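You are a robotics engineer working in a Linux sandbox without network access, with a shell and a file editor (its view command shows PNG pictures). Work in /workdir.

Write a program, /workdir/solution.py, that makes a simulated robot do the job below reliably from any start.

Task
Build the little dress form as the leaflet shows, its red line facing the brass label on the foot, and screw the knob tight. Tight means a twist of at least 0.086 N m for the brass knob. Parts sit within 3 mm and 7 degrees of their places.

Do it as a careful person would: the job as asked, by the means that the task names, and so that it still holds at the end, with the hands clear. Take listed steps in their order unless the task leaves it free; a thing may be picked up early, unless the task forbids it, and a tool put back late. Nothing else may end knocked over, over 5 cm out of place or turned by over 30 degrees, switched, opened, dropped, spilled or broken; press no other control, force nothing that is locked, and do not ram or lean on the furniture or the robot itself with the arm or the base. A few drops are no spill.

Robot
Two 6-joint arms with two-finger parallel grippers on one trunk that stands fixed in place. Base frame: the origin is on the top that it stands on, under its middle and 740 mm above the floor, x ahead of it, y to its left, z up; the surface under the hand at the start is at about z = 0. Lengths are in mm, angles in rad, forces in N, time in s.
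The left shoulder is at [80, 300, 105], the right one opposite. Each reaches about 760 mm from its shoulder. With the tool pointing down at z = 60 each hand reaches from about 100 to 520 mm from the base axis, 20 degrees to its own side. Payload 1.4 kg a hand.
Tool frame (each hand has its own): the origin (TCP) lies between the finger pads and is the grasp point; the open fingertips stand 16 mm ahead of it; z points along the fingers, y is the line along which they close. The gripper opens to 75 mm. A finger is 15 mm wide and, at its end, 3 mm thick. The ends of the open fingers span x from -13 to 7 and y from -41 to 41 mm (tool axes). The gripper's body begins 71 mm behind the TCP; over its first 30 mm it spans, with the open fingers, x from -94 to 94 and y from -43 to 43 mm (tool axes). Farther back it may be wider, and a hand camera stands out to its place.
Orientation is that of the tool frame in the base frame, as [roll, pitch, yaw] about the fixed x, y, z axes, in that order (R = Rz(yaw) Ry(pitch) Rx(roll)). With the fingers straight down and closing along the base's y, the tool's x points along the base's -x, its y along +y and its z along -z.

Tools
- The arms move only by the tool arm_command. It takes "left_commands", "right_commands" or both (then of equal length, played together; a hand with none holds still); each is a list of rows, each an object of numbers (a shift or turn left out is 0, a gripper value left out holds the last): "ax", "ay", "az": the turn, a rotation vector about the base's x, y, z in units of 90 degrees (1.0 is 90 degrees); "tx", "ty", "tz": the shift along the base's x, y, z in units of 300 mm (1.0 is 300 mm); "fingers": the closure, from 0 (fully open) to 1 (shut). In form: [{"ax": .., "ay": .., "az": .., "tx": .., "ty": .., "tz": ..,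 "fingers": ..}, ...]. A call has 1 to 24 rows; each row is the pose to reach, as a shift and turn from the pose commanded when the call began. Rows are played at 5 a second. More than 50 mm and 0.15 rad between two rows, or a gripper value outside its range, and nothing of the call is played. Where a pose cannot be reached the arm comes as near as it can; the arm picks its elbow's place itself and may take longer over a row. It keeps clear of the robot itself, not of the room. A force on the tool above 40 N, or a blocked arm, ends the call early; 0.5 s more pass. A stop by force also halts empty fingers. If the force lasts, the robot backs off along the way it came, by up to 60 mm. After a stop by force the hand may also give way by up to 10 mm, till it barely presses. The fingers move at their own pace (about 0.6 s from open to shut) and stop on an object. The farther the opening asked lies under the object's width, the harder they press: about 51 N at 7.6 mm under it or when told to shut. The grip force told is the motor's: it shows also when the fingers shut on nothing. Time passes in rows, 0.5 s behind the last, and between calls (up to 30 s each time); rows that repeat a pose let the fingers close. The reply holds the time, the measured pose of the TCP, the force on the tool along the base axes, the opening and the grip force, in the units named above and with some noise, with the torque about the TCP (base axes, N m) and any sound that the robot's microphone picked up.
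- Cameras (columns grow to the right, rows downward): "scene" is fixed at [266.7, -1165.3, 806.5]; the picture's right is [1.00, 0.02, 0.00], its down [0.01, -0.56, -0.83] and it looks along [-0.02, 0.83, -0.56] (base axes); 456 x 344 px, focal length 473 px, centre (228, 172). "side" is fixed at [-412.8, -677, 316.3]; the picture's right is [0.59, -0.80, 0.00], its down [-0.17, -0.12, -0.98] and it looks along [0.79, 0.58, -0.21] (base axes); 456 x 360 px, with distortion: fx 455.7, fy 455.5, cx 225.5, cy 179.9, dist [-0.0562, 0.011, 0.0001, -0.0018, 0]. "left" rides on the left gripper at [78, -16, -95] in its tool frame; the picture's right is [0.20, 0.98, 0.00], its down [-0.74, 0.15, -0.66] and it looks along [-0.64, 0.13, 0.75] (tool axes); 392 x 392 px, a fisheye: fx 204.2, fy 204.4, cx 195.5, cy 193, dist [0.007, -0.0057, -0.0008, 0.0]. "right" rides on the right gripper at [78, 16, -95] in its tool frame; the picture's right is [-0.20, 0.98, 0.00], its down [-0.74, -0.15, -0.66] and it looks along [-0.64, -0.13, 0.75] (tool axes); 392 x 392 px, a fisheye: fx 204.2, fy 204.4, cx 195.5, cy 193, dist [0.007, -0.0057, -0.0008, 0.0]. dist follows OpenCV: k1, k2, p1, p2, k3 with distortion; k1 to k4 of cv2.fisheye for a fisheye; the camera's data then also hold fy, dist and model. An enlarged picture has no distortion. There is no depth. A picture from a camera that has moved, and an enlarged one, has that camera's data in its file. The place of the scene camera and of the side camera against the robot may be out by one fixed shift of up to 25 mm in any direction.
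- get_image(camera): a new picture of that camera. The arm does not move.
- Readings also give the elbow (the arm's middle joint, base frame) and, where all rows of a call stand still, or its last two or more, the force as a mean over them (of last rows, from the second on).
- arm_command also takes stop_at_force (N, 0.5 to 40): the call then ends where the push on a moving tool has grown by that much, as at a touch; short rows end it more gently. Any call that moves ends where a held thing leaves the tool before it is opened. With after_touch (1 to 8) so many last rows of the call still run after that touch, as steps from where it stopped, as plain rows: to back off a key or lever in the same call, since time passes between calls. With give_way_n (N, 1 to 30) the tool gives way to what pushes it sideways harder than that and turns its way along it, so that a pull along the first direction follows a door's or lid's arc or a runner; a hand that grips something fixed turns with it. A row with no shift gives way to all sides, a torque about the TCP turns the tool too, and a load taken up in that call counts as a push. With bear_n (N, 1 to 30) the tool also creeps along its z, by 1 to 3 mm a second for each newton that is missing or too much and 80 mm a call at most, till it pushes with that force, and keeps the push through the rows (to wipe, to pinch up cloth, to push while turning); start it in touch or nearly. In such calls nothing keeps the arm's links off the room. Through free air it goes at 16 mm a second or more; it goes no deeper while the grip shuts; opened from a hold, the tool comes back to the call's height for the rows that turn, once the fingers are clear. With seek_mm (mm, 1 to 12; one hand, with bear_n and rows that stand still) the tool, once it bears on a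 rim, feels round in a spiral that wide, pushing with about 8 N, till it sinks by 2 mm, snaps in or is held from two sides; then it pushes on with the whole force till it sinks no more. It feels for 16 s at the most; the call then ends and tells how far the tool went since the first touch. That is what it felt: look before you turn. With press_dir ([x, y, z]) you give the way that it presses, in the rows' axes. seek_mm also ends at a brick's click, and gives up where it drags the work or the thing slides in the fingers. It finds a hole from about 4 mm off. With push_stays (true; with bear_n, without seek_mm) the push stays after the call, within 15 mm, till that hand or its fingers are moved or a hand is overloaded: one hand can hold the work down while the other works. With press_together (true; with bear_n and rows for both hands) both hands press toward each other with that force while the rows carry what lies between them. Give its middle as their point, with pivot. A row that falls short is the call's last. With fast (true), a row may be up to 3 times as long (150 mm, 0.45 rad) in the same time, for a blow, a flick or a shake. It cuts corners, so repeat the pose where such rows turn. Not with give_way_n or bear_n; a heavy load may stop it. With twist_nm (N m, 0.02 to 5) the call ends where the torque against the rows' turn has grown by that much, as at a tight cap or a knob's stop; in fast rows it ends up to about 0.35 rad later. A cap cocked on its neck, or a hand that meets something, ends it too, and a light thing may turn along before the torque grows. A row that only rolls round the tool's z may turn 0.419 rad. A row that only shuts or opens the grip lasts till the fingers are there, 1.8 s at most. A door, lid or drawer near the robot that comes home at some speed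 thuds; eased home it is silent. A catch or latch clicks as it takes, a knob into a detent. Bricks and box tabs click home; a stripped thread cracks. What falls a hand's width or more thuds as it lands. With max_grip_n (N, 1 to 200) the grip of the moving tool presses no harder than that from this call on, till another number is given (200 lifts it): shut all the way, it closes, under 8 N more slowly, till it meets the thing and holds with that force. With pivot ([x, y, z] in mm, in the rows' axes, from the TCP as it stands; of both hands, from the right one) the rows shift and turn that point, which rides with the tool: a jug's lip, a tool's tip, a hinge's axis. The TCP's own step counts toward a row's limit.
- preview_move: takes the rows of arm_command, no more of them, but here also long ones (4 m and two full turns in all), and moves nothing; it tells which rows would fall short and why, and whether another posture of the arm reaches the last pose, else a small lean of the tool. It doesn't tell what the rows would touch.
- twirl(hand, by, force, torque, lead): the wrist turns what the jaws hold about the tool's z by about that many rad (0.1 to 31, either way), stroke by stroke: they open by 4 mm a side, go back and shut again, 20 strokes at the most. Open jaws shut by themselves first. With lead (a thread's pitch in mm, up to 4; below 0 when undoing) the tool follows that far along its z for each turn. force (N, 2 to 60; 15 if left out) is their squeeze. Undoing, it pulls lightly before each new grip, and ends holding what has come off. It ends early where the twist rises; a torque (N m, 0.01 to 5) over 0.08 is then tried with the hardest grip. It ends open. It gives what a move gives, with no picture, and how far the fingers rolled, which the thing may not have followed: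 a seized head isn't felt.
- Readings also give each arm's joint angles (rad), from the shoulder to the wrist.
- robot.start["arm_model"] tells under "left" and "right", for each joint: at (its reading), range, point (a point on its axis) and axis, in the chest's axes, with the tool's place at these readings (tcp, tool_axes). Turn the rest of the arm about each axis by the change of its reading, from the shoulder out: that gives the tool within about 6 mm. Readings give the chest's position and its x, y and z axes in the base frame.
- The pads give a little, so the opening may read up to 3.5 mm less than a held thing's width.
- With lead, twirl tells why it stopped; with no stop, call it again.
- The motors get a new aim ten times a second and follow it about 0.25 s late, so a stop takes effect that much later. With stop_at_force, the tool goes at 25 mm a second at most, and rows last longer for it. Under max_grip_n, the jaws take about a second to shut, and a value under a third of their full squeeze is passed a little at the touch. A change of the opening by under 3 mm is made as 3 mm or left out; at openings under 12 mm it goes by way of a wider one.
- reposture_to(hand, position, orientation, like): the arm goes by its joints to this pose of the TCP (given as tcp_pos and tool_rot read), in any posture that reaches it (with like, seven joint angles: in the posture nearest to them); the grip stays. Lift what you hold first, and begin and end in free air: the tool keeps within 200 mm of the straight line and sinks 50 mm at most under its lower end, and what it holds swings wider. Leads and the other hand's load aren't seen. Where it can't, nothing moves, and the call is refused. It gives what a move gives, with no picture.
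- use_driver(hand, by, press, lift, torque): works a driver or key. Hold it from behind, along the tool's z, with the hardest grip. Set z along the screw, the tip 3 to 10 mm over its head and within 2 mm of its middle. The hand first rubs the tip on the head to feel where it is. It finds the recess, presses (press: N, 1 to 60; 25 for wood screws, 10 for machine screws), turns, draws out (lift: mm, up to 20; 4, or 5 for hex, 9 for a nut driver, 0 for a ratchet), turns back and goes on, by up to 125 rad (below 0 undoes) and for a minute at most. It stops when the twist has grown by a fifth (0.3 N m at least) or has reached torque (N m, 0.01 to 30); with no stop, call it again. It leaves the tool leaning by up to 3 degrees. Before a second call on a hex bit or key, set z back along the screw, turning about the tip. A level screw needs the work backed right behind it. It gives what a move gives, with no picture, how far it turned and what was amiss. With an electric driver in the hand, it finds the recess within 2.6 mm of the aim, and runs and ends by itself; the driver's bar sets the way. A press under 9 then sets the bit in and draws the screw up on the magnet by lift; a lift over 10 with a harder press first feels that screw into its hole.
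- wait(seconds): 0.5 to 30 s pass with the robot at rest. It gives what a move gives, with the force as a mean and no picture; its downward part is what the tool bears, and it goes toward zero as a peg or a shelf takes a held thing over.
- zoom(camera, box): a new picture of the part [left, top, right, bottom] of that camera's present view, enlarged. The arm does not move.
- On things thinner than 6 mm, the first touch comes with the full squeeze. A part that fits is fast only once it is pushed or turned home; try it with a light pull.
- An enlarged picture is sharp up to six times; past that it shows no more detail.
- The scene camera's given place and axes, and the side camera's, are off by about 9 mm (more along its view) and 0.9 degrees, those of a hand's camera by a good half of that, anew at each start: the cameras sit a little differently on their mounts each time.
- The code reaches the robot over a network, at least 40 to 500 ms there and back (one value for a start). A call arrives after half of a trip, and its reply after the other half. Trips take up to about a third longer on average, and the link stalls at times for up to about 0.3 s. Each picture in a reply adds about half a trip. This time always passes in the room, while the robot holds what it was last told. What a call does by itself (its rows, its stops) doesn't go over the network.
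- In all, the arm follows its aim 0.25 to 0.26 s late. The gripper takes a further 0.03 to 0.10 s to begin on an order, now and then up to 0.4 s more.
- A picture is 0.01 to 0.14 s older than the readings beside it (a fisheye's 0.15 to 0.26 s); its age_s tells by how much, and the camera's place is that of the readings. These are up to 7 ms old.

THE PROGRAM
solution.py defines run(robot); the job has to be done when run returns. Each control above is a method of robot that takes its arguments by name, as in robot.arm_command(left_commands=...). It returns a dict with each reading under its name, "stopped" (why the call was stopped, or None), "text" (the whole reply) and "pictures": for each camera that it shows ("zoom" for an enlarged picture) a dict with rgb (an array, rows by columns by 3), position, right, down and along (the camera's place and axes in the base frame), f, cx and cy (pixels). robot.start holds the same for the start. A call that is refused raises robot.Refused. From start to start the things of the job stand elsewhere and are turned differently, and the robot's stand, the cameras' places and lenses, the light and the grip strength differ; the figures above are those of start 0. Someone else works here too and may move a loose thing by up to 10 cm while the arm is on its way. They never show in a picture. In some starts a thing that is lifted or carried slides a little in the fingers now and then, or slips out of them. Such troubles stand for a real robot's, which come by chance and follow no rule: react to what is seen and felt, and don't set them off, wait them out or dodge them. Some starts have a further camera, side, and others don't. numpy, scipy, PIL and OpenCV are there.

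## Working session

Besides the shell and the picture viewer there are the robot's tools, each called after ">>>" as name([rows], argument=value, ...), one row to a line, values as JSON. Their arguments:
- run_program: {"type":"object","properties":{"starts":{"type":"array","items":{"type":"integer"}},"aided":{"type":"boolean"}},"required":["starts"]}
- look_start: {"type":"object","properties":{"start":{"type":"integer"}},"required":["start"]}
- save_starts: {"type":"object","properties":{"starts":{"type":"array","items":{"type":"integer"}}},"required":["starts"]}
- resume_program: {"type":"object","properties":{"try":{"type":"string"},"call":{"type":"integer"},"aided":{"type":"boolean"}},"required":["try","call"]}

Start 0 reads:
clock: 0.0
left_tcp_pos: [397.8, 294.2, 108.5]
left_tool_rot: [-3.131, -0.011, -3.138]
left_contact_force: [0.3, -0.2, -0.5]
left_wrist_torque: [-0.01, -0.03, 0.01]
left_finger_gap: 74.9
left_finger_force: 0.1
left_joint angles: [0.01, 0.44, 0.0, 1.354, 1.358, 1.56, 0.014]
left_elbow: [192.1, 298.8, 344.0]
right_tcp_pos: [397.3, -294.9, 122.5]
right_tool_rot: [3.133, -0.021, 3.14]
right_contact_force: [0.4, -0.3, -0.5]
right_wrist_torque: [-0.04, 0.01, 0.0]
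right_finger_gap: 74.9
right_finger_force: 0.1
right_joint angles: [0.01, 0.449, 0.0, 1.286, 1.426, 1.562, 0.012]
right_elbow: [195.1, -299.0, 343.1]
chest position: [-0.0, -0.1, 105.1]
chest axes: [[1.0, 0.0, 0.0], [0.0, 1.0, 0.0], [0.0, 0.0, 1.0]]
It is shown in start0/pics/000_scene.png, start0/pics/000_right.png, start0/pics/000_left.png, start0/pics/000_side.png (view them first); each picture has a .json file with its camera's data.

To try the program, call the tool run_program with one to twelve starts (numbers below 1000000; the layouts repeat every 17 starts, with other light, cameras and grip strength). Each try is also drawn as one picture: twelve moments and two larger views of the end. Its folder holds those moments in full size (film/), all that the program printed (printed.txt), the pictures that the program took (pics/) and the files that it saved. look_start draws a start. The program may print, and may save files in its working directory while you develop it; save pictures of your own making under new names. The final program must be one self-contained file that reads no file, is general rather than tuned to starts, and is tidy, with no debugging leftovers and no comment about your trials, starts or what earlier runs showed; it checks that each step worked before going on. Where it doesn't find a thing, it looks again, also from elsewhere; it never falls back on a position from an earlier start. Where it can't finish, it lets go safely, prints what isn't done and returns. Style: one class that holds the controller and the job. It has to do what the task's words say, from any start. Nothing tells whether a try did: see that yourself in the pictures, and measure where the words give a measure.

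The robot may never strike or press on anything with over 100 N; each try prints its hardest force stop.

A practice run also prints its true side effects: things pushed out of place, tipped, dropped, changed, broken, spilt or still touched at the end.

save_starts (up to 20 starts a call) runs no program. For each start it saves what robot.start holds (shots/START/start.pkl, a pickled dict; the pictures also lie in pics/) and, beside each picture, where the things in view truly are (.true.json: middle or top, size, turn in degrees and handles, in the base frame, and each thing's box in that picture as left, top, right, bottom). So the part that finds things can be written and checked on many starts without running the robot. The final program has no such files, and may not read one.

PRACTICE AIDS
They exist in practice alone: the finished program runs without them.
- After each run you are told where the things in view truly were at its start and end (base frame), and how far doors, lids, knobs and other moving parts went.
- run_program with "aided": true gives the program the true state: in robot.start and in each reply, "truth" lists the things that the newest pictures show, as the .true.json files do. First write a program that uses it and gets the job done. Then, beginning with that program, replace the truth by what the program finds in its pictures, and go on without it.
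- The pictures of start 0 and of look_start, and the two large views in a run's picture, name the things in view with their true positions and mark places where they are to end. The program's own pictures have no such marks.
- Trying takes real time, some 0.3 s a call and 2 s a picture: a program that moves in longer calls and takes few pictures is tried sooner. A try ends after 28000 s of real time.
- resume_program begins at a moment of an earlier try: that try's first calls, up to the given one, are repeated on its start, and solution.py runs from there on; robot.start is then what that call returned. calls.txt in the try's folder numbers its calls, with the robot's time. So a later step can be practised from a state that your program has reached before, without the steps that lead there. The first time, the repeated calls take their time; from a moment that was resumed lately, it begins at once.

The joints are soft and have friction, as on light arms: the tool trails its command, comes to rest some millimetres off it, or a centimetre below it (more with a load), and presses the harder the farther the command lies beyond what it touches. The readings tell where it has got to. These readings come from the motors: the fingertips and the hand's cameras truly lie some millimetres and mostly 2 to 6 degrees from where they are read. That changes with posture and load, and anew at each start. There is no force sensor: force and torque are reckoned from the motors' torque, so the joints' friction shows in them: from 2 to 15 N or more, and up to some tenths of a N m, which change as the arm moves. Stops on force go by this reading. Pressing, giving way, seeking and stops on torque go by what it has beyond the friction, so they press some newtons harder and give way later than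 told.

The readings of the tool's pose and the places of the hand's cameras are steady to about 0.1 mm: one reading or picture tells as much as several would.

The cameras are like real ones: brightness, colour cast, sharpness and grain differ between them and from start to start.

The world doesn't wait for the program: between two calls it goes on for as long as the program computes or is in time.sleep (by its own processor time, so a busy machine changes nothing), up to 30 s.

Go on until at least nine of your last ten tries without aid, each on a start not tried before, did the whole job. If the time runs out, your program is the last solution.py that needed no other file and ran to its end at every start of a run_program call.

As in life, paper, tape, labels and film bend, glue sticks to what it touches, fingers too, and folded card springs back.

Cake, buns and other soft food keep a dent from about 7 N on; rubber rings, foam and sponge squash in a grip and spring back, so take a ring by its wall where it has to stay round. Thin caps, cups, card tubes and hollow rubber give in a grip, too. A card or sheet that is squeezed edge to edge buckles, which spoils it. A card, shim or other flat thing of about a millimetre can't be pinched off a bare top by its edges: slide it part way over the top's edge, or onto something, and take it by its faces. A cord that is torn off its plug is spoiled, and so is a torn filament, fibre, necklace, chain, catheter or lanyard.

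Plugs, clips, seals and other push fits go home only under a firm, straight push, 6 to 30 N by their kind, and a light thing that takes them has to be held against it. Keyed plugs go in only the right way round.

```bash
cd /workdir && ls -laR . | head -50 && cat start0/pics/*.json; nproc; free -g; python3 -c "import cv2, numpy, scipy; print(cv2.__version__, numpy.__version__, scipy.__version__)"; pip list 2>/dev/null
```

```text
.:
total 16
drwxr-xr-x  4 agent agent 4096 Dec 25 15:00 .
drwxr-xr-x 22 root  root  4096 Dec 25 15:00 ..
drwxr-xr-x  2 agent agent 4096 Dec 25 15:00 pics
drwxr-xr-x  3 agent agent 4096 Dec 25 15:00 start0

./pics:
total 8
drwxr-xr-x 2 agent agent 4096 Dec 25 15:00 .
drwxr-xr-x 4 agent agent 4096 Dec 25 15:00 ..

./start0:
total 12
drwxr-xr-x 3 agent agent 4096 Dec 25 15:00 .
drwxr-xr-x 4 agent agent 4096 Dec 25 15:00 ..
drwxr-xr-x 2 agent agent 4096 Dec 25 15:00 pics

./start0/pics:
total 892
drwxr-xr-x 2 agent agent   4096 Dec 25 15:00 .
drwxr-xr-x 3 agent agent   4096 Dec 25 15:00 ..
-rw-r--r-- 1 agent agent    268 Jan  1  1970 000_left.json
-rw-r--r-- 1 agent agent 200169 Jan  1  1970 000_left.png
-rw-r--r-- 1 agent agent    267 Jan  1  1970 000_right.json
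-rw-r--r-- 1 agent agent 208475 Jan  1  1970 000_right.png
-rw-r--r-- 1 agent agent    196 Jan  1  1970 000_scene.json
-rw-r--r-- 1 agent agent 222517 Jan  1  1970 000_scene.png
-rw-r--r-- 1 agent agent    274 Jan  1  1970 000_side.json
-rw-r--r-- 1 agent agent 251587 Jan  1  1970 000_side.png
{"position": [321.7, 279.0, 204.1], "right": [-0.2072, 0.9782, -0.0062], "down": [0.7447, 0.1618, 0.6475], "along": [0.6344, 0.1296, -0.762], "f": 204.2, "cx": 195.5, "cy": 193.0, "fy": 204.4, "dist": [0.007, -0.0057, -0.0008, 0.0], "model": "fisheye", "age_s": 0.254}{"position": [321.6, -279.6, 219.2], "right": [0.205, 0.9787, 0.0063], "down": [0.751, -0.1614, 0.6402], "along": [0.6277, -0.1265, -0.7681], "f": 204.2, "cx": 195.5, "cy": 193.0, "fy": 204.4, "dist": [0.007, -0.0057, -0.0008, 0.0], "model": "fisheye", "age_s": 0.16}{"position": [266.7, -1165.3, 806.5], "right": [0.9998, 0.0182, 0.0], "down": [0.0102, -0.5574, -0.8302], "along": [-0.0151, 0.8301, -0.5575], "f": 472.6, "cx": 228.0, "cy": 172.0, "age_s": 0.119}{"position": [-412.8, -677.0, 316.3], "right": [0.5945, -0.8041, 0.0], "down": [-0.1691, -0.125, -0.9776], "along": [0.7861, 0.5812, -0.2103], "f": 455.7, "cx": 225.5, "cy": 179.9, "fy": 455.5, "dist": [-0.0562, 0.011, 0.0001, -0.0018, 0], "model": "radial", "age_s": 0.134}2
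               total        used        free      shared  buff/cache   available
Mem:               3           0           3           0           0           3
Swap:              0           0           0
4.12.0 2.3.5 1.16.1
```

View /workdir/start0/pics/000_scene.png

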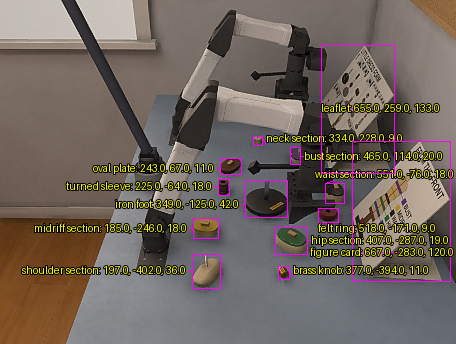

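View /workdir/start0/pics/000_right.png

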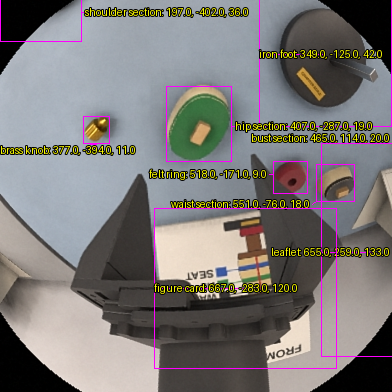

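View /workdir/start0/pics/000_left.png

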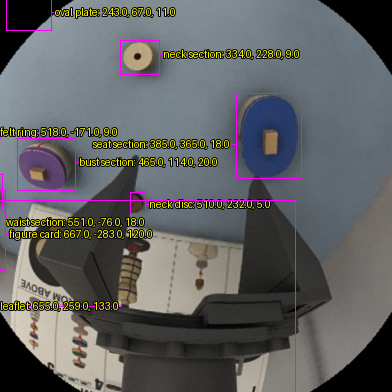

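View /workdir/start0/pics/000_side.png

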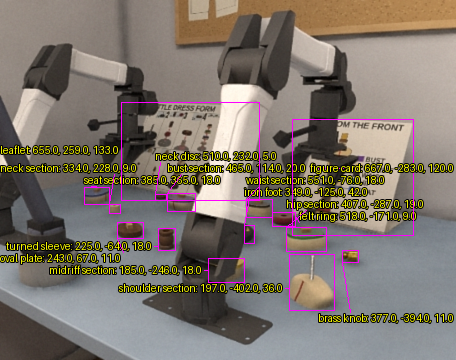

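>>> save_starts(starts=[0,1,2,3,4,5,6,7,8,9,10,11,12,13,14,15,16])

```text
shots/0: start.pkl, pics/000_scene.true.json, pics/000_right.true.json, pics/000_left.true.json, pics/000_side.true.json
shots/1: start.pkl, pics/000_scene.true.json, pics/000_right.true.json, pics/000_left.true.json, pics/000_side.true.json
shots/2: start.pkl, pics/000_scene.true.json, pics/000_right.true.json, pics/000_left.true.json, pics/000_side.true.json
shots/3: start.pkl, pics/000_scene.true.json, pics/000_right.true.json, pics/000_left.true.json, pics/000_side.true.json
shots/4: start.pkl, pics/000_scene.true.json, pics/000_right.true.json, pics/000_left.true.json, pics/000_side.true.json
shots/5: start.pkl, pics/000_scene.true.json, pics/000_right.true.json, pics/000_left.true.json, pics/000_side.true.json
shots/6: start.pkl, pics/000_scene.true.json, pics/000_right.true.json, pics/000_left.true.json, pics/000_side.true.json
shots/7: start.pkl, pics/000_scene.true.json, pics/000_right.true.json, pics/000_left.true.json, pics/000_side.true.json
shots/8: start.pkl, pics/000_scene.true.json, pics/000_right.true.json, pics/000_left.true.json, pics/000_side.true.json
shots/9: start.pkl, pics/000_scene.true.json, pics/000_right.true.json, pics/000_left.true.json, pics/000_side.true.json
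shots/10: start.pkl, pics/000_scene.true.json, pics/000_right.true.json, pics/000_left.true.json, pics/000_side.true.json
shots/11: start.pkl, pics/000_scene.true.json, pics/000_right.true.json, pics/000_left.true.json, pics/000_side.true.json
shots/12: start.pkl, pics/000_scene.true.json, pics/000_right.true.json, pics/000_left.true.json, pics/000_side.true.json
shots/13: start.pkl, pics/000_scene.true.json, pics/000_right.true.json, pics/000_left.true.json, pics/000_side.true.json
shots/14: start.pkl, pics/000_scene.true.json, pics/000_right.true.json, pics/000_left.true.json, pics/000_side.true.json
shots/15: start.pkl, pics/000_scene.true.json, pics/000_right.true.json, pics/000_left.true.json, pics/000_side.true.json
shots/16: start.pkl, pics/000_scene.true.json, pics/000_right.true.json, pics/000_left.true.json, pics/000_side.true.json
```

```bash
cd /workdir && ls shots shots/0 shots/0/pics; cat shots/0/pics/*scene*.true.json; python3 -c "
import pickle
d=pickle.load(open('shots/0/start.pkl','rb'))
for k,v in d.items():
    if k!='pictures': print(k,v)
"
```

```text
shots:
0
1
10
11
12
13
14
15
16
2
3
4
5
6
7
8
9

shots/0:
pics
start.pkl

shots/0/pics:
000_left.json
000_left.png
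000_left.true.json
000_right.json
000_right.png
000_right.true.json
000_scene.json
000_scene.png
000_scene.true.json
000_side.json
000_side.png
000_side.true.json
{"time_s": 0.0, "things": [{"name": "iron foot", "centre": [349.0, -125.0, 42.0], "size": [120.0, 120.0, 83.0], "yaw": 43.0, "tilt": 0, "foot_top_z": [0.0, 83.0], "box": [245, 180, 287, 217]}, {"name": "felt ring", "centre": [518.0, -171.0, 9.0], "size": [52.0, 49.0, 18.0], "yaw": -58.0, "tilt": 0, "foot_top_z": [0.0, 18.0], "box": [318, 208, 338, 222]}, {"name": "turned sleeve", "centre": [225.0, -64.0, 18.0], "size": [32.0, 30.0, 36.0], "yaw": 122.0, "tilt": 0, "foot_top_z": [0.0, 36.0], "box": [218, 179, 229, 195]}, {"name": "oval plate", "centre": [243.0, 67.0, 11.0], "size": [80.0, 54.0, 22.0], "yaw": -122.0, "tilt": 0, "foot_top_z": [0.0, 22.0], "box": [220, 158, 241, 174]}, {"name": "seat section", "centre": [385.0, 365.0, 18.0], "size": [85.0, 58.0, 35.0], "yaw": 20.0, "tilt": 0, "foot_top_z": [0.0, 35.0]}, {"name": "hip section", "centre": [407.0, -287.0, 19.0], "size": [85.0, 58.0, 37.0], "yaw": 139.0, "tilt": 0, "foot_top_z": [0.0, 37.0], "box": [275, 227, 307, 254]}, {"name": "waist section", "centre": [551.0, -76.0, 18.0], "size": [74.0, 52.0, 35.0], "yaw": 98.0, "tilt": 0, "foot_top_z": [0.0, 35.0], "box": [325, 183, 344, 203]}, {"name": "midriff section", "centre": [185.0, -246.0, 18.0], "size": [66.0, 50.0, 35.0], "yaw": 168.0, "tilt": 0, "foot_top_z": [0.0, 35.0], "box": [193, 218, 218, 238]}, {"name": "bust section", "centre": [465.0, 114.0, 20.0], "size": [77.0, 58.0, 39.0], "yaw": -89.0, "tilt": 0, "foot_top_z": [0.0, 39.0], "box": [290, 147, 300, 164]}, {"name": "shoulder section", "centre": [197.0, -402.0, 36.0], "size": [83.0, 55.0, 71.0], "yaw": -118.0, "tilt": 0, "foot_top_z": [0.0, 71.0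], "box": [192, 254, 220, 288]}, {"name": "neck section", "centre": [334.0, 228.0, 9.0], "size": [29.0, 29.0, 18.0], "yaw": 90.0, "tilt": 0, "foot_top_z": [0.0, 18.0], "box": [253, 136, 262, 145]}, {"name": "neck disc", "centre": [510.0, 232.0, 5.0], "size": [31.0, 31.0, 10.0], "yaw": 18.0, "tilt": 0, "foot_top_z": [0.0, 10.0]}, {"name": "brass knob", "centre": [377.0, -394.0, 11.0], "size": [22.0, 22.0, 28.0], "yaw": -67.0, "tilt": 90, "foot_top_z": [0.0, 22.0], "box": [278, 266, 289, 279]}, {"name": "leaflet", "centre": [655.0, 259.0, 133.0], "size": [420.0, 193.0, 265.0], "yaw": -91.0, "tilt": 0, "foot_top_z": [0.0, 265.0], "box": [321, 45, 394, 173]}, {"name": "figure card", "centre": [667.0, -283.0, 120.0], "size": [240.0, 178.0, 239.0], "yaw": -93.0, "tilt": 0, "foot_top_z": [0.0, 239.0], "box": [352, 141, 450, 281]}]}stopped None
text clock: 0.0
left_tcp_pos: [397.8, 294.2, 108.5]
left_tool_rot: [-3.131, -0.011, -3.138]
left_contact_force: [0.3, -0.2, -0.5]
left_wrist_torque: [-0.01, -0.03, 0.01]
left_finger_gap: 74.9
left_finger_force: 0.1
left_joint angles: [0.01, 0.44, 0.0, 1.354, 1.358, 1.56, 0.014]
left_elbow: [192.1, 298.8, 344.0]
right_tcp_pos: [397.3, -294.9, 122.5]
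right_tool_rot: [3.133, -0.021, 3.14]
right_contact_force: [0.4, -0.3, -0.5]
right_wrist_torque: [-0.04, 0.01, 0.0]
right_finger_gap: 74.9
right_finger_force: 0.1
right_joint angles: [0.01, 0.449, 0.0, 1.286, 1.426, 1.562, 0.012]
right_elbow: [195.1, -299.0, 343.1]
chest position: [-0.0, -0.1, 105.1]
chest axes: [[1.0, 0.0, 0.0], [0.0, 1.0, 0.0], [0.0, 0.0, 1.0]]
clock 0.0
left_tcp_pos [397.8, 294.2, 108.5]
left_tool_rot [-3.131, -0.011, -3.138]
left_contact_force [0.3, -0.2, -0.5]
left_wrist_torque [-0.01, -0.03, 0.01]
left_finger_gap 74.9
left_finger_force 0.1
left_joint angles [0.01, 0.44, 0.0, 1.354, 1.358, 1.56, 0.014]
left_elbow [192.1, 298.8, 344.0]
right_tcp_pos [397.3, -294.9, 122.5]
right_tool_rot [3.133, -0.021, 3.14]
right_contact_force [0.4, -0.3, -0.5]
right_wrist_torque [-0.04, 0.01, 0.0]
right_finger_gap 74.9
right_finger_force 0.1
right_joint angles [0.01, 0.449, 0.0, 1.286, 1.426, 1.562, 0.012]
right_elbow [195.1, -299.0, 343.1]
chest position [-0.0, -0.1, 105.1]
chest axes [[1.0, 0.0, 0.0], [0.0, 1.0, 0.0], [0.0, 0.0, 1.0]]
arm_model {'left': {'at': [0.01047, 0.43947, 0.0, 1.35438, 1.35874, 1.56102, 0.01396], 'range': [[-2.58309, 3.01942], [-1.53589, 2.05949], [0.0, 0.0], [0.03491, 3.05433], [-1.53589, 1.53589], [0.03491, 3.10669], [-2.05949, 2.05949]], 'point': [[60.0, 300.0, -40.9], [80.0, 299.8, 0.0], [80.0, 299.8, 0.0], [192.3, 298.6, 239.0], [444.5, 295.9, 243.3], [483.2, 295.5, 168.9], [443.3, 295.6, 134.0]], 'axis': [[0.0, 0.0, -1.0], [0.0106, 0.9999, 0.0], [0.0, 0.0, 0.0], [0.0106, 0.9999, 0.0], [0.0106, 0.9999, 0.0], [0.9999, -0.0106, -0.0109], [0.011, 0.0097, 0.9999]], 'slides': [False, False, False, False, False, False, False], 'tcp': [397.8, 294.2, 3.5], 'tool_axes': [[-0.9999, -0.0035, 0.0111], [-0.0036, 0.9999, -0.0096], [-0.011, -0.0097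, -0.9999]]}, 'right': {'at': [0.0096, 0.44925, 0.0, 1.28578, 1.42681, 1.56155, 0.01222], 'range': [[-2.58309, 3.01942], [-1.53589, 2.05949], [0.0, 0.0], [0.03491, 3.05433], [-1.53589, 1.53589], [0.03491, 3.10669], [-2.05949, 2.05949]], 'point': [[60.0, -300.0, -40.9], [80.0, -299.8, 0.0], [80.0, -299.8, 0.0], [194.6, -298.7, 237.8], [446.1, -296.3, 257.0], [484.1, -295.9, 182.2], [443.9, -296.0, 147.7]], 'axis': [[0.0, 0.0, 1.0], [-0.0096, 1.0, 0.0], [0.0, 0.0, 0.0], [-0.0096, 1.0, 0.0], [-0.0096, 1.0, 0.0], [-0.9998, -0.0096, 0.0203], [-0.0204, 0.0091, -0.9998]], 'slides': [False, False, False, False, False, False, False], 'tcp': [397.3, -294.7, 17.6], 'tool_axes': [[-0.9998, 0.0026, 0.0204], [0.0028, 1.0, 0.009], [-0.0204, 0.0091, -0.9998]]}}
```

```bash
cd /workdir && cat > tab.py <<'E'
import json,glob,sys
for s in range(17):
    T={}
    for f in sorted(glob.glob(f'shots/{s}/pics/*.true.json')):
        for t in json.load(open(f))['things']:
            T[t['name']]=t
    print('---',s)
    for n,t in T.items():
        print('  %-18s'%n,t['centre'],t['size'],t['yaw'],t['tilt'],[k for k in t if k not in('name','centre','size','yaw','tilt','foot_top_z','box')])
E
python3 tab.py
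cat > solution.py <<'E'
import numpy as np
def run(robot):
    r=robot.zoom(camera='side',box=[110,90,270,210])
    print(r['text'], {k:(v if k!='rgb' else v.shape) for k,v in r['pictures']['zoom'].items()})
    robot.zoom(camera='side',box=[285,110,425,245])
    robot.zoom(camera='scene',box=[310,35,410,180])
    robot.zoom(camera='scene',box=[345,135,456,285])
    robot.zoom(camera='scene',box=[230,170,310,230])
    robot.zoom(camera='scene',box=[180,210,300,300])
    robot.zoom(camera='right',box=[260,0,392,132])
    robot.zoom(camera='right',box=[150,70,250,170])
    robot.zoom(camera='right',box=[70,100,130,160])
    robot.zoom(camera='left',box=[220,85,320,185])
E
```

```text
--- 0
  iron foot          [349.0, -125.0, 42.0] [120.0, 120.0, 83.0] 43.0 0 []
  felt ring          [518.0, -171.0, 9.0] [52.0, 49.0, 18.0] -58.0 0 []
  turned sleeve      [225.0, -64.0, 18.0] [32.0, 30.0, 36.0] 122.0 0 []
  oval plate         [243.0, 67.0, 11.0] [80.0, 54.0, 22.0] -122.0 0 []
  seat section       [385.0, 365.0, 18.0] [85.0, 58.0, 35.0] 20.0 0 []
  hip section        [407.0, -287.0, 19.0] [85.0, 58.0, 37.0] 139.0 0 []
  waist section      [551.0, -76.0, 18.0] [74.0, 52.0, 35.0] 98.0 0 []
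  midriff section    [185.0, -246.0, 18.0] [66.0, 50.0, 35.0] 168.0 0 []
  bust section       [465.0, 114.0, 20.0] [77.0, 58.0, 39.0] -89.0 0 []
  shoulder section   [197.0, -402.0, 36.0] [83.0, 55.0, 71.0] -118.0 0 []
  neck section       [334.0, 228.0, 9.0] [29.0, 29.0, 18.0] 90.0 0 []
  neck disc          [510.0, 232.0, 5.0] [31.0, 31.0, 10.0] 18.0 0 []
  brass knob         [377.0, -394.0, 11.0] [22.0, 22.0, 28.0] -67.0 90 []
  leaflet            [655.0, 259.0, 133.0] [420.0, 193.0, 265.0] -91.0 0 []
  figure card        [667.0, -283.0, 120.0] [240.0, 178.0, 239.0] -93.0 0 []
--- 1
  iron foot          [261.0, 35.0, 42.0] [120.0, 120.0, 83.0] -140.0 0 []
  felt ring          [528.0, 95.0, 9.0] [52.0, 49.0, 18.0] -1.0 0 []
  turned sleeve      [250.0, 184.0, 18.0] [32.0, 30.0, 36.0] -48.0 0 []
  oval plate         [228.0, -146.0, 11.0] [80.0, 54.0, 22.0] -134.0 0 []
  seat section       [381.0, 430.0, 18.0] [85.0, 58.0, 35.0] -6.0 0 []
  hip section        [471.0, -51.0, 19.0] [85.0, 58.0, 37.0] 40.0 0 []
  waist section      [434.0, 177.0, 18.0] [74.0, 52.0, 35.0] -107.0 0 []
  midriff section    [152.0, -297.0, 18.0] [66.0, 50.0, 35.0] 78.0 0 []
  bust section       [328.0, 192.0, 20.0] [77.0, 58.0, 39.0] 77.0 0 []
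  shoulder section   [419.0, 68.0, 36.0] [83.0, 55.0, 71.0] 152.0 0 []
  neck section       [242.0, 334.0, 9.0] [29.0, 29.0, 18.0] 20.0 0 []
  neck disc          [392.0, 361.0, 5.0] [31.0, 31.0, 10.0] -14.0 0 []
  brass knob         [381.0, -77.0, 11.0] [22.0, 22.0, 28.0] 53.0 90 []
  leaflet            [633.0, 379.0, 133.0] [420.0, 193.0, 265.0] -85.0 0 []
  figure card        [649.0, -138.0, 120.0] [240.0, 178.0, 239.0] -99.0 0 []
--- 2
  iron foot          [324.0, 233.0, 42.0] [120.0, 120.0, 83.0] -167.0 0 []
  felt ring          [382.0, 5.0, 9.0] [52.0, 49.0, 18.0] 169.0 0 []
  turned sleeve      [426.0, 113.0, 18.0] [32.0, 30.0, 36.0] 175.0 0 []
  oval plate         [180.0, -22.0, 11.0] [80.0, 54.0, 22.0] -76.0 0 []
  seat section       [360.0, 421.0, 18.0] [85.0, 58.0, 35.0] -158.0 0 []
  hip section        [422.0, -152.0, 19.0] [85.0, 58.0, 37.0] -18.0 0 []
  waist section      [462.0, 279.0, 18.0] [74.0, 52.0, 35.0] -83.0 0 []
  midriff section    [270.0, -158.0, 18.0] [66.0, 50.0, 35.0] -13.0 0 []
  bust section       [237.0, 367.0, 20.0] [77.0, 58.0, 39.0] -4.0 0 []
  shoulder section   [256.0, -251.0, 36.0] [83.0, 55.0, 71.0] -14.0 0 []
  neck section       [211.0, 87.0, 9.0] [29.0, 29.0, 18.0] -103.0 0 []
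  neck disc          [198.0, 214.0, 5.0] [31.0, 31.0, 10.0] 35.0 0 []
  brass knob         [481.0, 144.0, 11.0] [22.0, 22.0, 28.0] -117.0 90 []
  figure card        [595.0, -188.0, 120.0] [240.0, 178.0, 239.0] -93.0 0 []
  leaflet            [643.0, 451.0, 133.0] [420.0, 193.0, 265.0] -92.0 0 []
--- 3
  iron foot          [221.0, 195.0, 42.0] [120.0, 120.0, 83.0] -150.0 0 []
  felt ring          [489.0, 79.0, 9.0] [52.0, 49.0, 18.0] -88.0 0 []
  turned sleeve      [468.0, 207.0, 18.0] [32.0, 30.0, 36.0] 9.0 0 []
  oval plate         [223.0, 24.0, 11.0] [80.0, 54.0, 22.0] 8.0 0 []
  seat section       [257.0, 469.0, 18.0] [85.0, 58.0, 35.0] 86.0 0 []
  hip section        [421.0, -103.0, 19.0] [85.0, 58.0, 37.0] -77.0 0 []
  waist section      [398.0, 93.0, 18.0] [74.0, 52.0, 35.0] -102.0 0 []
  midriff section    [161.0, -173.0, 18.0] [66.0, 50.0, 35.0] -85.0 0 []
  bust section       [379.0, 211.0, 20.0] [77.0, 58.0, 39.0] -117.0 0 []
  shoulder section   [280.0, -279.0, 36.0] [83.0, 55.0, 71.0] 5.0 0 []
  neck section       [552.0, 155.0, 9.0] [29.0, 29.0, 18.0] 63.0 0 []
  neck disc          [305.0, 336.0, 5.0] [31.0, 31.0, 10.0] -30.0 0 []
  brass knob         [308.0, 18.0, 11.0] [22.0, 22.0, 28.0] 32.0 90 []
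  leaflet            [665.0, 429.0, 133.0] [420.0, 193.0, 265.0] -90.0 0 []
  figure card        [652.0, -71.0, 120.0] [240.0, 178.0, 239.0] -96.0 0 []
--- 4
  iron foot          [407.0, 90.0, 42.0] [120.0, 120.0, 83.0] 19.0 0 []
  felt ring          [147.0, 117.0, 9.0] [52.0, 49.0, 18.0] -154.0 0 []
  turned sleeve      [151.0, 285.0, 18.0] [32.0, 30.0, 36.0] 150.0 0 []
  oval plate         [277.0, -310.0, 11.0] [80.0, 54.0, 22.0] -59.0 0 []
  seat section       [306.0, 466.0, 18.0] [85.0, 58.0, 35.0] -7.0 0 []
  hip section        [422.0, -250.0, 19.0] [85.0, 58.0, 37.0] 178.0 0 []
  waist section      [314.0, 335.0, 18.0] [74.0, 52.0, 35.0] 41.0 0 []
  midriff section    [267.0, -198.0, 18.0] [66.0, 50.0, 35.0] 110.0 0 []
  bust section       [255.0, 191.0, 20.0] [77.0, 58.0, 39.0] -88.0 0 []
  shoulder section   [281.0, -68.0, 36.0] [83.0, 55.0, 71.0] -16.0 0 []
  neck section       [236.0, 18.0, 9.0] [29.0, 29.0, 18.0] 104.0 0 []
  neck disc          [121.0, 450.0, 5.0] [31.0, 31.0, 10.0] 112.0 0 []
  brass knob         [181.0, -111.0, 11.0] [22.0, 22.0, 28.0] -153.0 90 []
  leaflet            [613.0, 392.0, 133.0] [420.0, 193.0, 265.0] -88.0 0 []
  figure card        [625.0, -128.0, 120.0] [240.0, 178.0, 239.0] -90.0 0 []
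--- 5
  iron foot          [440.0, -38.0, 42.0] [120.0, 120.0, 83.0] -46.0 0 []
  felt ring          [194.0, -282.0, 9.0] [52.0, 49.0, 18.0] -102.0 0 []
  turned sleeve      [135.0, 182.0, 18.0] [32.0, 30.0, 36.0] -23.0 0 []
  oval plate         [159.0, -116.0, 11.0] [80.0, 54.0, 22.0] -134.0 0 []
  seat section       [299.0, 393.0, 18.0] [85.0, 58.0, 35.0] 83.0 0 []
  hip section        [601.0, -390.0, 19.0] [85.0, 58.0, 37.0] -168.0 0 []
  waist section      [445.0, 163.0, 18.0] [74.0, 52.0, 35.0] -65.0 0 []
  midriff section    [429.0, -223.0, 18.0] [66.0, 50.0, 35.0] 180.0 0 []
  bust section       [330.0, 254.0, 20.0] [77.0, 58.0, 39.0] -43.0 0 []
  shoulder section   [244.0, 116.0, 36.0] [83.0, 55.0, 71.0] -145.0 0 []
  neck section       [279.0, -73.0, 9.0] [29.0, 29.0, 18.0] -85.0 0 []
  neck disc          [332.0, 134.0, 5.0] [31.0, 31.0, 10.0] 148.0 0 []
  brass knob         [481.0, -310.0, 11.0] [22.0, 22.0, 28.0] 143.0 90 []
  leaflet            [649.0, 311.0, 133.0] [420.0, 193.0, 265.0] -91.0 0 []
  figure card        [654.0, -206.0, 120.0] [240.0, 178.0, 239.0] -91.0 0 []
--- 6
  iron foot          [185.0, 157.0, 42.0] [120.0, 120.0, 83.0] -109.0 0 []
  felt ring          [450.0, -308.0, 9.0] [52.0, 49.0, 18.0] 133.0 0 []
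  turned sleeve      [338.0, 217.0, 18.0] [32.0, 30.0, 36.0] -93.0 0 []
  oval plate         [404.0, 91.0, 11.0] [80.0, 54.0, 22.0] 40.0 0 []
  seat section       [486.0, 369.0, 18.0] [85.0, 58.0, 35.0] 82.0 0 []
  hip section        [411.0, -23.0, 19.0] [85.0, 58.0, 37.0] 135.0 0 []
  waist section      [564.0, 42.0, 18.0] [74.0, 52.0, 35.0] 160.0 0 []
  midriff section    [333.0, -195.0, 18.0] [66.0, 50.0, 35.0] 159.0 0 []
  bust section       [415.0, 519.0, 20.0] [77.0, 58.0, 39.0] -153.0 0 []
  shoulder section   [166.0, -152.0, 36.0] [83.0, 55.0, 71.0] -78.0 0 []
  neck section       [314.0, 66.0, 9.0] [29.0, 29.0, 18.0] -23.0 0 []
  neck disc          [206.0, 315.0, 5.0] [31.0, 31.0, 10.0] 23.0 0 []
  brass knob         [385.0, 236.0, 11.0] [22.0, 22.0, 28.0] 5.0 90 []
  leaflet            [661.0, 441.0, 133.0] [420.0, 193.0, 265.0] -90.0 0 []
  figure card        [668.0, -138.0, 120.0] [240.0, 178.0, 239.0] -93.0 0 []
--- 7
  iron foot          [379.0, 25.0, 42.0] [120.0, 120.0, 83.0] 87.0 0 []
  felt ring          [518.0, 48.0, 9.0] [52.0, 49.0, 18.0] -86.0 0 []
  turned sleeve      [196.0, 271.0, 18.0] [32.0, 30.0, 36.0] 68.0 0 []
  oval plate         [227.0, -35.0, 11.0] [80.0, 54.0, 22.0] 61.0 0 []
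  seat section       [502.0, 158.0, 18.0] [85.0, 58.0, 35.0] 81.0 0 []
  hip section        [451.0, -325.0, 19.0] [85.0, 58.0, 37.0] 23.0 0 []
  waist section      [236.0, 106.0, 18.0] [74.0, 52.0, 35.0] -147.0 0 []
  midriff section    [81.0, -141.0, 18.0] [66.0, 50.0, 35.0] -165.0 0 []
  bust section       [336.0, 485.0, 20.0] [77.0, 58.0, 39.0] -116.0 0 []
  shoulder section   [357.0, -220.0, 36.0] [83.0, 55.0, 71.0] -91.0 0 []
  neck section       [428.0, 244.0, 9.0] [29.0, 29.0, 18.0] -142.0 0 []
  neck disc          [364.0, 206.0, 5.0] [31.0, 31.0, 10.0] -179.0 0 []
  brass knob         [460.0, -110.0, 11.0] [22.0, 22.0, 28.0] -17.0 90 []
  leaflet            [654.0, 346.0, 133.0] [420.0, 193.0, 265.0] -91.0 0 []
  figure card        [640.0, -158.0, 120.0] [240.0, 178.0, 239.0] -88.0 0 []
--- 8
  iron foot          [401.0, 4.0, 42.0] [120.0, 120.0, 83.0] -15.0 0 []
  felt ring          [181.0, 41.0, 9.0] [52.0, 49.0, 18.0] 29.0 0 []
  turned sleeve      [143.0, 381.0, 18.0] [32.0, 30.0, 36.0] 102.0 0 []
  oval plate         [293.0, -266.0, 11.0] [80.0, 54.0, 22.0] 88.0 0 []
  seat section       [447.0, 481.0, 18.0] [85.0, 58.0, 35.0] -51.0 0 []
  hip section        [445.0, -144.0, 19.0] [85.0, 58.0, 37.0] -36.0 0 []
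  waist section      [472.0, 236.0, 18.0] [74.0, 52.0, 35.0] -173.0 0 []
  midriff section    [205.0, -212.0, 18.0] [66.0, 50.0, 35.0] -100.0 0 []
  bust section       [575.0, 90.0, 20.0] [77.0, 58.0, 39.0] -172.0 0 []
  shoulder section   [236.0, 183.0, 36.0] [83.0, 55.0, 71.0] -178.0 0 []
  neck section       [342.0, 401.0, 9.0] [29.0, 29.0, 18.0] -161.0 0 []
  neck disc          [252.0, 468.0, 5.0] [31.0, 31.0, 10.0] -81.0 0 []
  brass knob         [317.0, 193.0, 11.0] [22.0, 22.0, 28.0] 154.0 90 []
  leaflet            [644.0, 445.0, 133.0] [420.0, 193.0, 265.0] -92.0 0 []
  figure card        [662.0, -143.0, 120.0] [240.0, 178.0, 239.0] -93.0 0 []
--- 9
  iron foot          [318.0, -103.0, 42.0] [120.0, 120.0, 83.0] 5.0 0 []
  felt ring          [149.0, -372.0, 9.0] [52.0, 49.0, 18.0] -1.0 0 []
  turned sleeve      [430.0, -61.0, 18.0] [32.0, 30.0, 36.0] 61.0 0 []
  oval plate         [453.0, -164.0, 11.0] [80.0, 54.0, 22.0] -78.0 0 []
  seat section       [344.0, 318.0, 18.0] [85.0, 58.0, 35.0] 79.0 0 []
  hip section        [502.0, -285.0, 19.0] [85.0, 58.0, 37.0] 102.0 0 []
  waist section      [342.0, 209.0, 18.0] [74.0, 52.0, 35.0] 164.0 0 []
  midriff section    [420.0, -469.0, 18.0] [66.0, 50.0, 35.0] 27.0 0 []
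  bust section       [119.0, 146.0, 20.0] [77.0, 58.0, 39.0] 149.0 0 []
  shoulder section   [379.0, -303.0, 36.0] [83.0, 55.0, 71.0] -97.0 0 []
  neck section       [161.0, -55.0, 9.0] [29.0, 29.0, 18.0] 106.0 0 []
  neck disc          [330.0, 34.0, 5.0] [31.0, 31.0, 10.0] 172.0 0 []
  brass knob         [393.0, 107.0, 11.0] [22.0, 22.0, 28.0] -86.0 90 []
  leaflet            [653.0, 226.0, 133.0] [420.0, 193.0, 265.0] -90.0 0 []
  figure card        [658.0, -186.0, 120.0] [240.0, 178.0, 239.0] -86.0 0 []
--- 10
  iron foot          [134.0, 128.0, 42.0] [120.0, 120.0, 83.0] -157.0 0 []
  felt ring          [330.0, -180.0, 9.0] [52.0, 49.0, 18.0] -92.0 0 []
  turned sleeve      [267.0, 74.0, 18.0] [32.0, 30.0, 36.0] -105.0 0 []
  oval plate         [372.0, -41.0, 11.0] [80.0, 54.0, 22.0] -35.0 0 []
  seat section       [244.0, 582.0, 18.0] [85.0, 58.0, 35.0] -34.0 0 []
  hip section        [438.0, -158.0, 19.0] [85.0, 58.0, 37.0] -77.0 0 []
  waist section      [273.0, 269.0, 18.0] [74.0, 52.0, 35.0] -77.0 0 []
  midriff section    [342.0, 110.0, 18.0] [66.0, 50.0, 35.0] 116.0 0 []
  bust section       [421.0, 450.0, 20.0] [77.0, 58.0, 39.0] 180.0 0 []
  shoulder section   [182.0, -29.0, 36.0] [83.0, 55.0, 71.0] -55.0 0 []
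  neck section       [424.0, 114.0, 9.0] [29.0, 29.0, 18.0] -75.0 0 []
  neck disc          [160.0, 255.0, 5.0] [31.0, 31.0, 10.0] -74.0 0 []
  brass knob         [482.0, 83.0, 11.0] [22.0, 22.0, 28.0] -145.0 90 []
  leaflet            [609.0, 470.0, 133.0] [420.0, 193.0, 265.0] -90.0 0 []
  figure card        [620.0, -58.0, 120.0] [240.0, 178.0, 239.0] -90.0 0 []
--- 11
  iron foot          [325.0, -13.0, 42.0] [120.0, 120.0, 83.0] -88.0 0 []
  felt ring          [316.0, -376.0, 9.0] [52.0, 49.0, 18.0] 156.0 0 []
  turned sleeve      [148.0, 212.0, 18.0] [32.0, 30.0, 36.0] 122.0 0 []
  oval plate         [409.0, -238.0, 11.0] [80.0, 54.0, 22.0] 86.0 0 []
  seat section       [267.0, 452.0, 18.0] [85.0, 58.0, 35.0] 150.0 0 []
  hip section        [307.0, -169.0, 19.0] [85.0, 58.0, 37.0] -179.0 0 []
  waist section      [186.0, 117.0, 18.0] [74.0, 52.0, 35.0] 145.0 0 []
  midriff section    [519.0, -9.0, 18.0] [66.0, 50.0, 35.0] -143.0 0 []
  bust section       [424.0, 309.0, 20.0] [77.0, 58.0, 39.0] -79.0 0 []
  shoulder section   [182.0, -77.0, 36.0] [83.0, 55.0, 71.0] 91.0 0 []
  neck section       [339.0, 255.0, 9.0] [29.0, 29.0, 18.0] 159.0 0 []
  neck disc          [382.0, 82.0, 5.0] [31.0, 31.0, 10.0] -5.0 0 []
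  brass knob         [430.0, 150.0, 11.0] [22.0, 22.0, 28.0] -17.0 90 []
  figure card        [550.0, -241.0, 120.0] [240.0, 178.0, 239.0] -90.0 0 []
  leaflet            [579.0, 297.0, 133.0] [420.0, 193.0, 265.0] -88.0 0 []
--- 12
  iron foot          [184.0, -38.0, 42.0] [120.0, 120.0, 83.0] 40.0 0 []
  felt ring          [399.0, -31.0, 9.0] [52.0, 49.0, 18.0] 1.0 0 []
  turned sleeve      [241.0, 135.0, 18.0] [32.0, 30.0, 36.0] 38.0 0 []
  oval plate         [31.0, -118.0, 11.0] [80.0, 54.0, 22.0] 101.0 0 []
  seat section       [241.0, 423.0, 18.0] [85.0, 58.0, 35.0] -95.0 0 []
  hip section        [177.0, -370.0, 19.0] [85.0, 58.0, 37.0] 145.0 0 []
  waist section      [340.0, 207.0, 18.0] [74.0, 52.0, 35.0] -132.0 0 []
  midriff section    [362.0, -274.0, 18.0] [66.0, 50.0, 35.0] 52.0 0 []
  bust section       [335.0, 328.0, 20.0] [77.0, 58.0, 39.0] -118.0 0 []
  shoulder section   [204.0, -184.0, 36.0] [83.0, 55.0, 71.0] 9.0 0 []
  neck section       [105.0, 144.0, 9.0] [29.0, 29.0, 18.0] -83.0 0 []
  neck disc          [334.0, 96.0, 5.0] [31.0, 31.0, 10.0] 69.0 0 []
  brass knob         [386.0, -115.0, 11.0] [22.0, 22.0, 28.0] 68.0 90 []
  leaflet            [559.0, 320.0, 133.0] [420.0, 193.0, 265.0] -90.0 0 []
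  figure card        [567.0, -195.0, 120.0] [240.0, 178.0, 239.0] -92.0 0 []
--- 13
  iron foot          [298.0, 233.0, 42.0] [120.0, 120.0, 83.0] -90.0 0 []
  felt ring          [233.0, 15.0, 9.0] [52.0, 49.0, 18.0] -71.0 0 []
  turned sleeve      [459.0, 181.0, 18.0] [32.0, 30.0, 36.0] 88.0 0 []
  oval plate         [402.0, 84.0, 11.0] [80.0, 54.0, 22.0] 103.0 0 []
  seat section       [361.0, 446.0, 18.0] [85.0, 58.0, 35.0] -113.0 0 []
  hip section        [132.0, 43.0, 19.0] [85.0, 58.0, 37.0] 32.0 0 []
  waist section      [483.0, 303.0, 18.0] [74.0, 52.0, 35.0] 51.0 0 []
  midriff section    [260.0, -226.0, 18.0] [66.0, 50.0, 35.0] -131.0 0 []
  bust section       [482.0, 444.0, 20.0] [77.0, 58.0, 39.0] -92.0 0 []
  shoulder section   [487.0, -88.0, 36.0] [83.0, 55.0, 71.0] 2.0 0 []
  neck section       [309.0, 338.0, 9.0] [29.0, 29.0, 18.0] 100.0 0 []
  neck disc          [198.0, 313.0, 5.0] [31.0, 31.0, 10.0] 162.0 0 []
  brass knob         [510.0, 85.0, 11.0] [22.0, 22.0, 28.0] 115.0 90 []
  leaflet            [659.0, 420.0, 133.0] [420.0, 193.0, 265.0] -90.0 0 []
  figure card        [668.0, -142.0, 120.0] [240.0, 178.0, 239.0] -93.0 0 []
--- 14
  iron foot          [392.0, 109.0, 42.0] [120.0, 120.0, 83.0] 81.0 0 []
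  felt ring          [175.0, 79.0, 9.0] [52.0, 49.0, 18.0] -136.0 0 []
  turned sleeve      [479.0, -9.0, 18.0] [32.0, 30.0, 36.0] -49.0 0 []
  oval plate         [259.0, -217.0, 11.0] [80.0, 54.0, 22.0] -134.0 0 []
  seat section       [387.0, 436.0, 18.0] [85.0, 58.0, 35.0] 118.0 0 []
  hip section        [403.0, -275.0, 19.0] [85.0, 58.0, 37.0] -78.0 0 []
  waist section      [204.0, 191.0, 18.0] [74.0, 52.0, 35.0] 70.0 0 []
  midriff section    [464.0, -88.0, 18.0] [66.0, 50.0, 35.0] 176.0 0 []
  bust section       [268.0, 364.0, 20.0] [77.0, 58.0, 39.0] -109.0 0 []
  shoulder section   [294.0, -47.0, 36.0] [83.0, 55.0, 71.0] -25.0 0 []
  neck section       [424.0, 230.0, 9.0] [29.0, 29.0, 18.0] 68.0 0 []
  neck disc          [410.0, 319.0, 5.0] [31.0, 31.0, 10.0] -122.0 0 []
  brass knob         [523.0, 221.0, 11.0] [22.0, 22.0, 28.0] -39.0 90 []
  leaflet            [571.0, 523.0, 133.0] [420.0, 193.0, 265.0] -89.0 0 []
  figure card        [634.0, -91.0, 120.0] [240.0, 178.0, 239.0] -91.0 0 []
--- 15
  iron foot          [274.0, 119.0, 42.0] [120.0, 120.0, 83.0] -2.0 0 []
  felt ring          [117.0, 68.0, 9.0] [52.0, 49.0, 18.0] 39.0 0 []
  turned sleeve      [452.0, 278.0, 18.0] [32.0, 30.0, 36.0] 31.0 0 []
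  oval plate         [446.0, -287.0, 11.0] [80.0, 54.0, 22.0] -118.0 0 []
  seat section       [336.0, 309.0, 18.0] [85.0, 58.0, 35.0] -57.0 0 []
  hip section        [301.0, -14.0, 19.0] [85.0, 58.0, 37.0] -163.0 0 []
  waist section      [424.0, -26.0, 18.0] [74.0, 52.0, 35.0] -179.0 0 []
  midriff section    [229.0, -156.0, 18.0] [66.0, 50.0, 35.0] 15.0 0 []
  bust section       [408.0, 437.0, 20.0] [77.0, 58.0, 39.0] -94.0 0 []
  shoulder section   [217.0, -359.0, 36.0] [83.0, 55.0, 71.0] 6.0 0 []
  neck section       [205.0, 13.0, 9.0] [29.0, 29.0, 18.0] 135.0 0 []
  neck disc          [439.0, 129.0, 5.0] [31.0, 31.0, 10.0] -165.0 0 []
  brass knob         [329.0, -89.0, 11.0] [22.0, 22.0, 28.0] -165.0 90 []
  leaflet            [605.0, 363.0, 133.0] [420.0, 193.0, 265.0] -90.0 0 []
  figure card        [611.0, -60.0, 120.0] [240.0, 178.0, 239.0] -86.0 0 []
--- 16
  iron foot          [377.0, 244.0, 42.0] [120.0, 120.0, 83.0] 0.0 0 []
  felt ring          [473.0, -82.0, 9.0] [52.0, 49.0, 18.0] -11.0 0 []
  turned sleeve      [431.0, 485.0, 18.0] [32.0, 30.0, 36.0] 114.0 0 []
  oval plate         [416.0, -207.0, 11.0] [80.0, 54.0, 22.0] -91.0 0 []
  seat section       [218.0, 269.0, 18.0] [85.0, 58.0, 35.0] 9.0 0 []
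  hip section        [342.0, 98.0, 19.0] [85.0, 58.0, 37.0] -167.0 0 []
  waist section      [455.0, 38.0, 18.0] [74.0, 52.0, 35.0] 56.0 0 []
  midriff section    [163.0, -89.0, 18.0] [66.0, 50.0, 35.0] -19.0 0 []
  bust section       [502.0, 241.0, 20.0] [77.0, 58.0, 39.0] 127.0 0 []
  shoulder section   [209.0, 123.0, 36.0] [83.0, 55.0, 71.0] -169.0 0 []
  neck section       [532.0, 121.0, 9.0] [29.0, 29.0, 18.0] 60.0 0 []
  neck disc          [324.0, 365.0, 5.0] [31.0, 31.0, 10.0] -75.0 0 []
  brass knob         [386.0, -70.0, 11.0] [22.0, 22.0, 28.0] -138.0 90 []
  leaflet            [663.0, 401.0, 133.0] [420.0, 193.0, 265.0] -89.0 0 []
  figure card        [650.0, -97.0, 120.0] [240.0, 178.0, 239.0] -97.0 0 []
```

>>> run_program(starts=[0])

```text
start 0: the program ran to its end; ended at 2 s after 10 calls; force stops 0; side effects: none; picture: runs/002_start0/film.png
truly, at the start (base frame, mm): iron foot middle [349.0, -125.0, 42.0], turned 43.0 degrees; felt ring middle [518.0, -171.0, 9.0], turned -58.0 degrees; turned sleeve middle [225.0, -64.0, 18.0], turned 122.0 degrees; oval plate middle [243.0, 67.0, 11.0], turned -122.0 degrees; seat section middle [385.0, 365.0, 18.0], turned 20.0 degrees; hip section middle [407.0, -287.0, 19.0], turned 139.0 degrees; waist section middle [551.0, -76.0, 18.0], turned 98.0 degrees; midriff section middle [185.0, -246.0, 18.0], turned 168.0 degrees; bust section middle [465.0, 114.0, 20.0], turned -89.0 degrees; shoulder section middle [197.0, -402.0, 36.0], turned -118.0 degrees; neck section middle [334.0, 228.0, 9.0], turned 90.0 degrees; neck disc middle [510.0, 232.0, 5.0], turned 18.0 degrees; brass knob middle [377.0, -394.0, 11.0], turned -67.0 degrees; leaflet middle [655.0, 259.0, 133.0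], turned -91.0 degrees; figure card middle [667.0, -283.0, 120.0], turned -93.0 degrees
truly, at the end (base frame, mm): iron foot middle [349.0, -125.0, 42.0], turned 43.0 degrees; felt ring middle [518.0, -171.0, 9.0], turned -58.0 degrees; turned sleeve middle [225.0, -64.0, 18.0], turned 122.0 degrees; oval plate middle [243.0, 67.0, 11.0], turned -122.0 degrees; seat section middle [385.0, 365.0, 18.0], turned 20.0 degrees; hip section middle [407.0, -287.0, 19.0], turned 139.0 degrees; waist section middle [551.0, -76.0, 18.0], turned 98.0 degrees; midriff section middle [185.0, -246.0, 18.0], turned 168.0 degrees; bust section middle [465.0, 114.0, 20.0], turned -89.0 degrees; shoulder section middle [197.0, -402.0, 36.0], turned -118.0 degrees; neck section middle [334.0, 228.0, 9.0], turned 90.0 degrees; neck disc middle [510.0, 232.0, 5.0], turned 18.0 degrees; brass knob middle [377.0, -394.0, 11.0], turned -67.0 degrees; leaflet middle [655.0, 259.0, 133.0], turned -91.0 degrees; figure card middle [667.0, -283.0, 120.0], turned -93.0 degrees
2.84 times; it has an f, cx and cy of its own {'position': array([-412.8, -677. ,  316.3]), 'right': array([ 0.5945, -0.8041,  0.    ]), 'down': array([-0.1691, -0.125 , -0.9776]), 'along': array([ 0.7861,  0.5812, -0.2103]), 'f': 1293.5, 'cx': 329.1, 'cy': 265.2, 'age_s': 0.111, 'rgb': (360, 456, 3)}
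```

```bash
cd /workdir && ls -R runs/002_start0; cat runs/002_start0/calls.txt; cat > mont.py <<'E'
import sys
from PIL import Image, ImageDraw
def mont(files,out,cols=3,scale=1.0,label=True):
    ims=[Image.open(f).convert('RGB') for f in files]
    ims=[i.resize((int(i.width*scale),int(i.height*scale)),Image.LANCZOS) for i in ims]
    w=max(i.width for i in ims);h=max(i.height for i in ims)
    rows=(len(ims)+cols-1)//cols
    M=Image.new('RGB',(w*cols,h*rows))
    d=ImageDraw.Draw(M)
    for k,i in enumerate(ims):
        M.paste(i,((k%cols)*w,(k//cols)*h))
        if label: d.text(((k%cols)*w+3,(k//cols)*h+3),'/'.join(files[k].split('/')[-3::2]),fill=(255,255,0))
    M.save(out)
if __name__=='__main__':
    mont(sys.argv[4:],sys.argv[1],int(sys.argv[2]),float(sys.argv[3]))
E
mkdir -p v; python3 mont.py v/a.png 2 1.8 $(ls runs/002_start0/pics/*zoom*.png | head -4);  python3 mont.py v/b.png 3 1.3 $(ls runs/002_start0/pics/*zoom*.png | tail -6)
```

```text
runs/002_start0:
calls.txt
film
film.png
pics
printed.txt
solution.py

runs/002_start0/film:
00_0s.png
01_0s.png
02_0s.png
03_0s.png
04_0s.png
05_0s.png
06_2s.png
07_2s.png
08_2s.png
09_2s.png
10_2s.png
11_2s.png

runs/002_start0/pics:
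000_left.json
000_left.png
000_right.json
000_right.png
000_scene.json
000_scene.png
000_side.json
000_side.png
001_zoom.json
001_zoom.png
002_zoom.json
002_zoom.png
003_zoom.json
003_zoom.png
004_zoom.json
004_zoom.png
005_zoom.json
005_zoom.png
006_zoom.json
006_zoom.png
007_zoom.json
007_zoom.png
008_zoom.json
008_zoom.png
009_zoom.json
009_zoom.png
010_zoom.json
010_zoom.png
1 0.1 s zoom
2 0.4 s zoom
3 0.6 s zoom
4 0.8 s zoom
5 1.1 s zoom
6 1.3 s zoom
7 1.6 s zoom
8 1.8 s zoom
9 2.1 s zoom
10 2.3 s zoom
```

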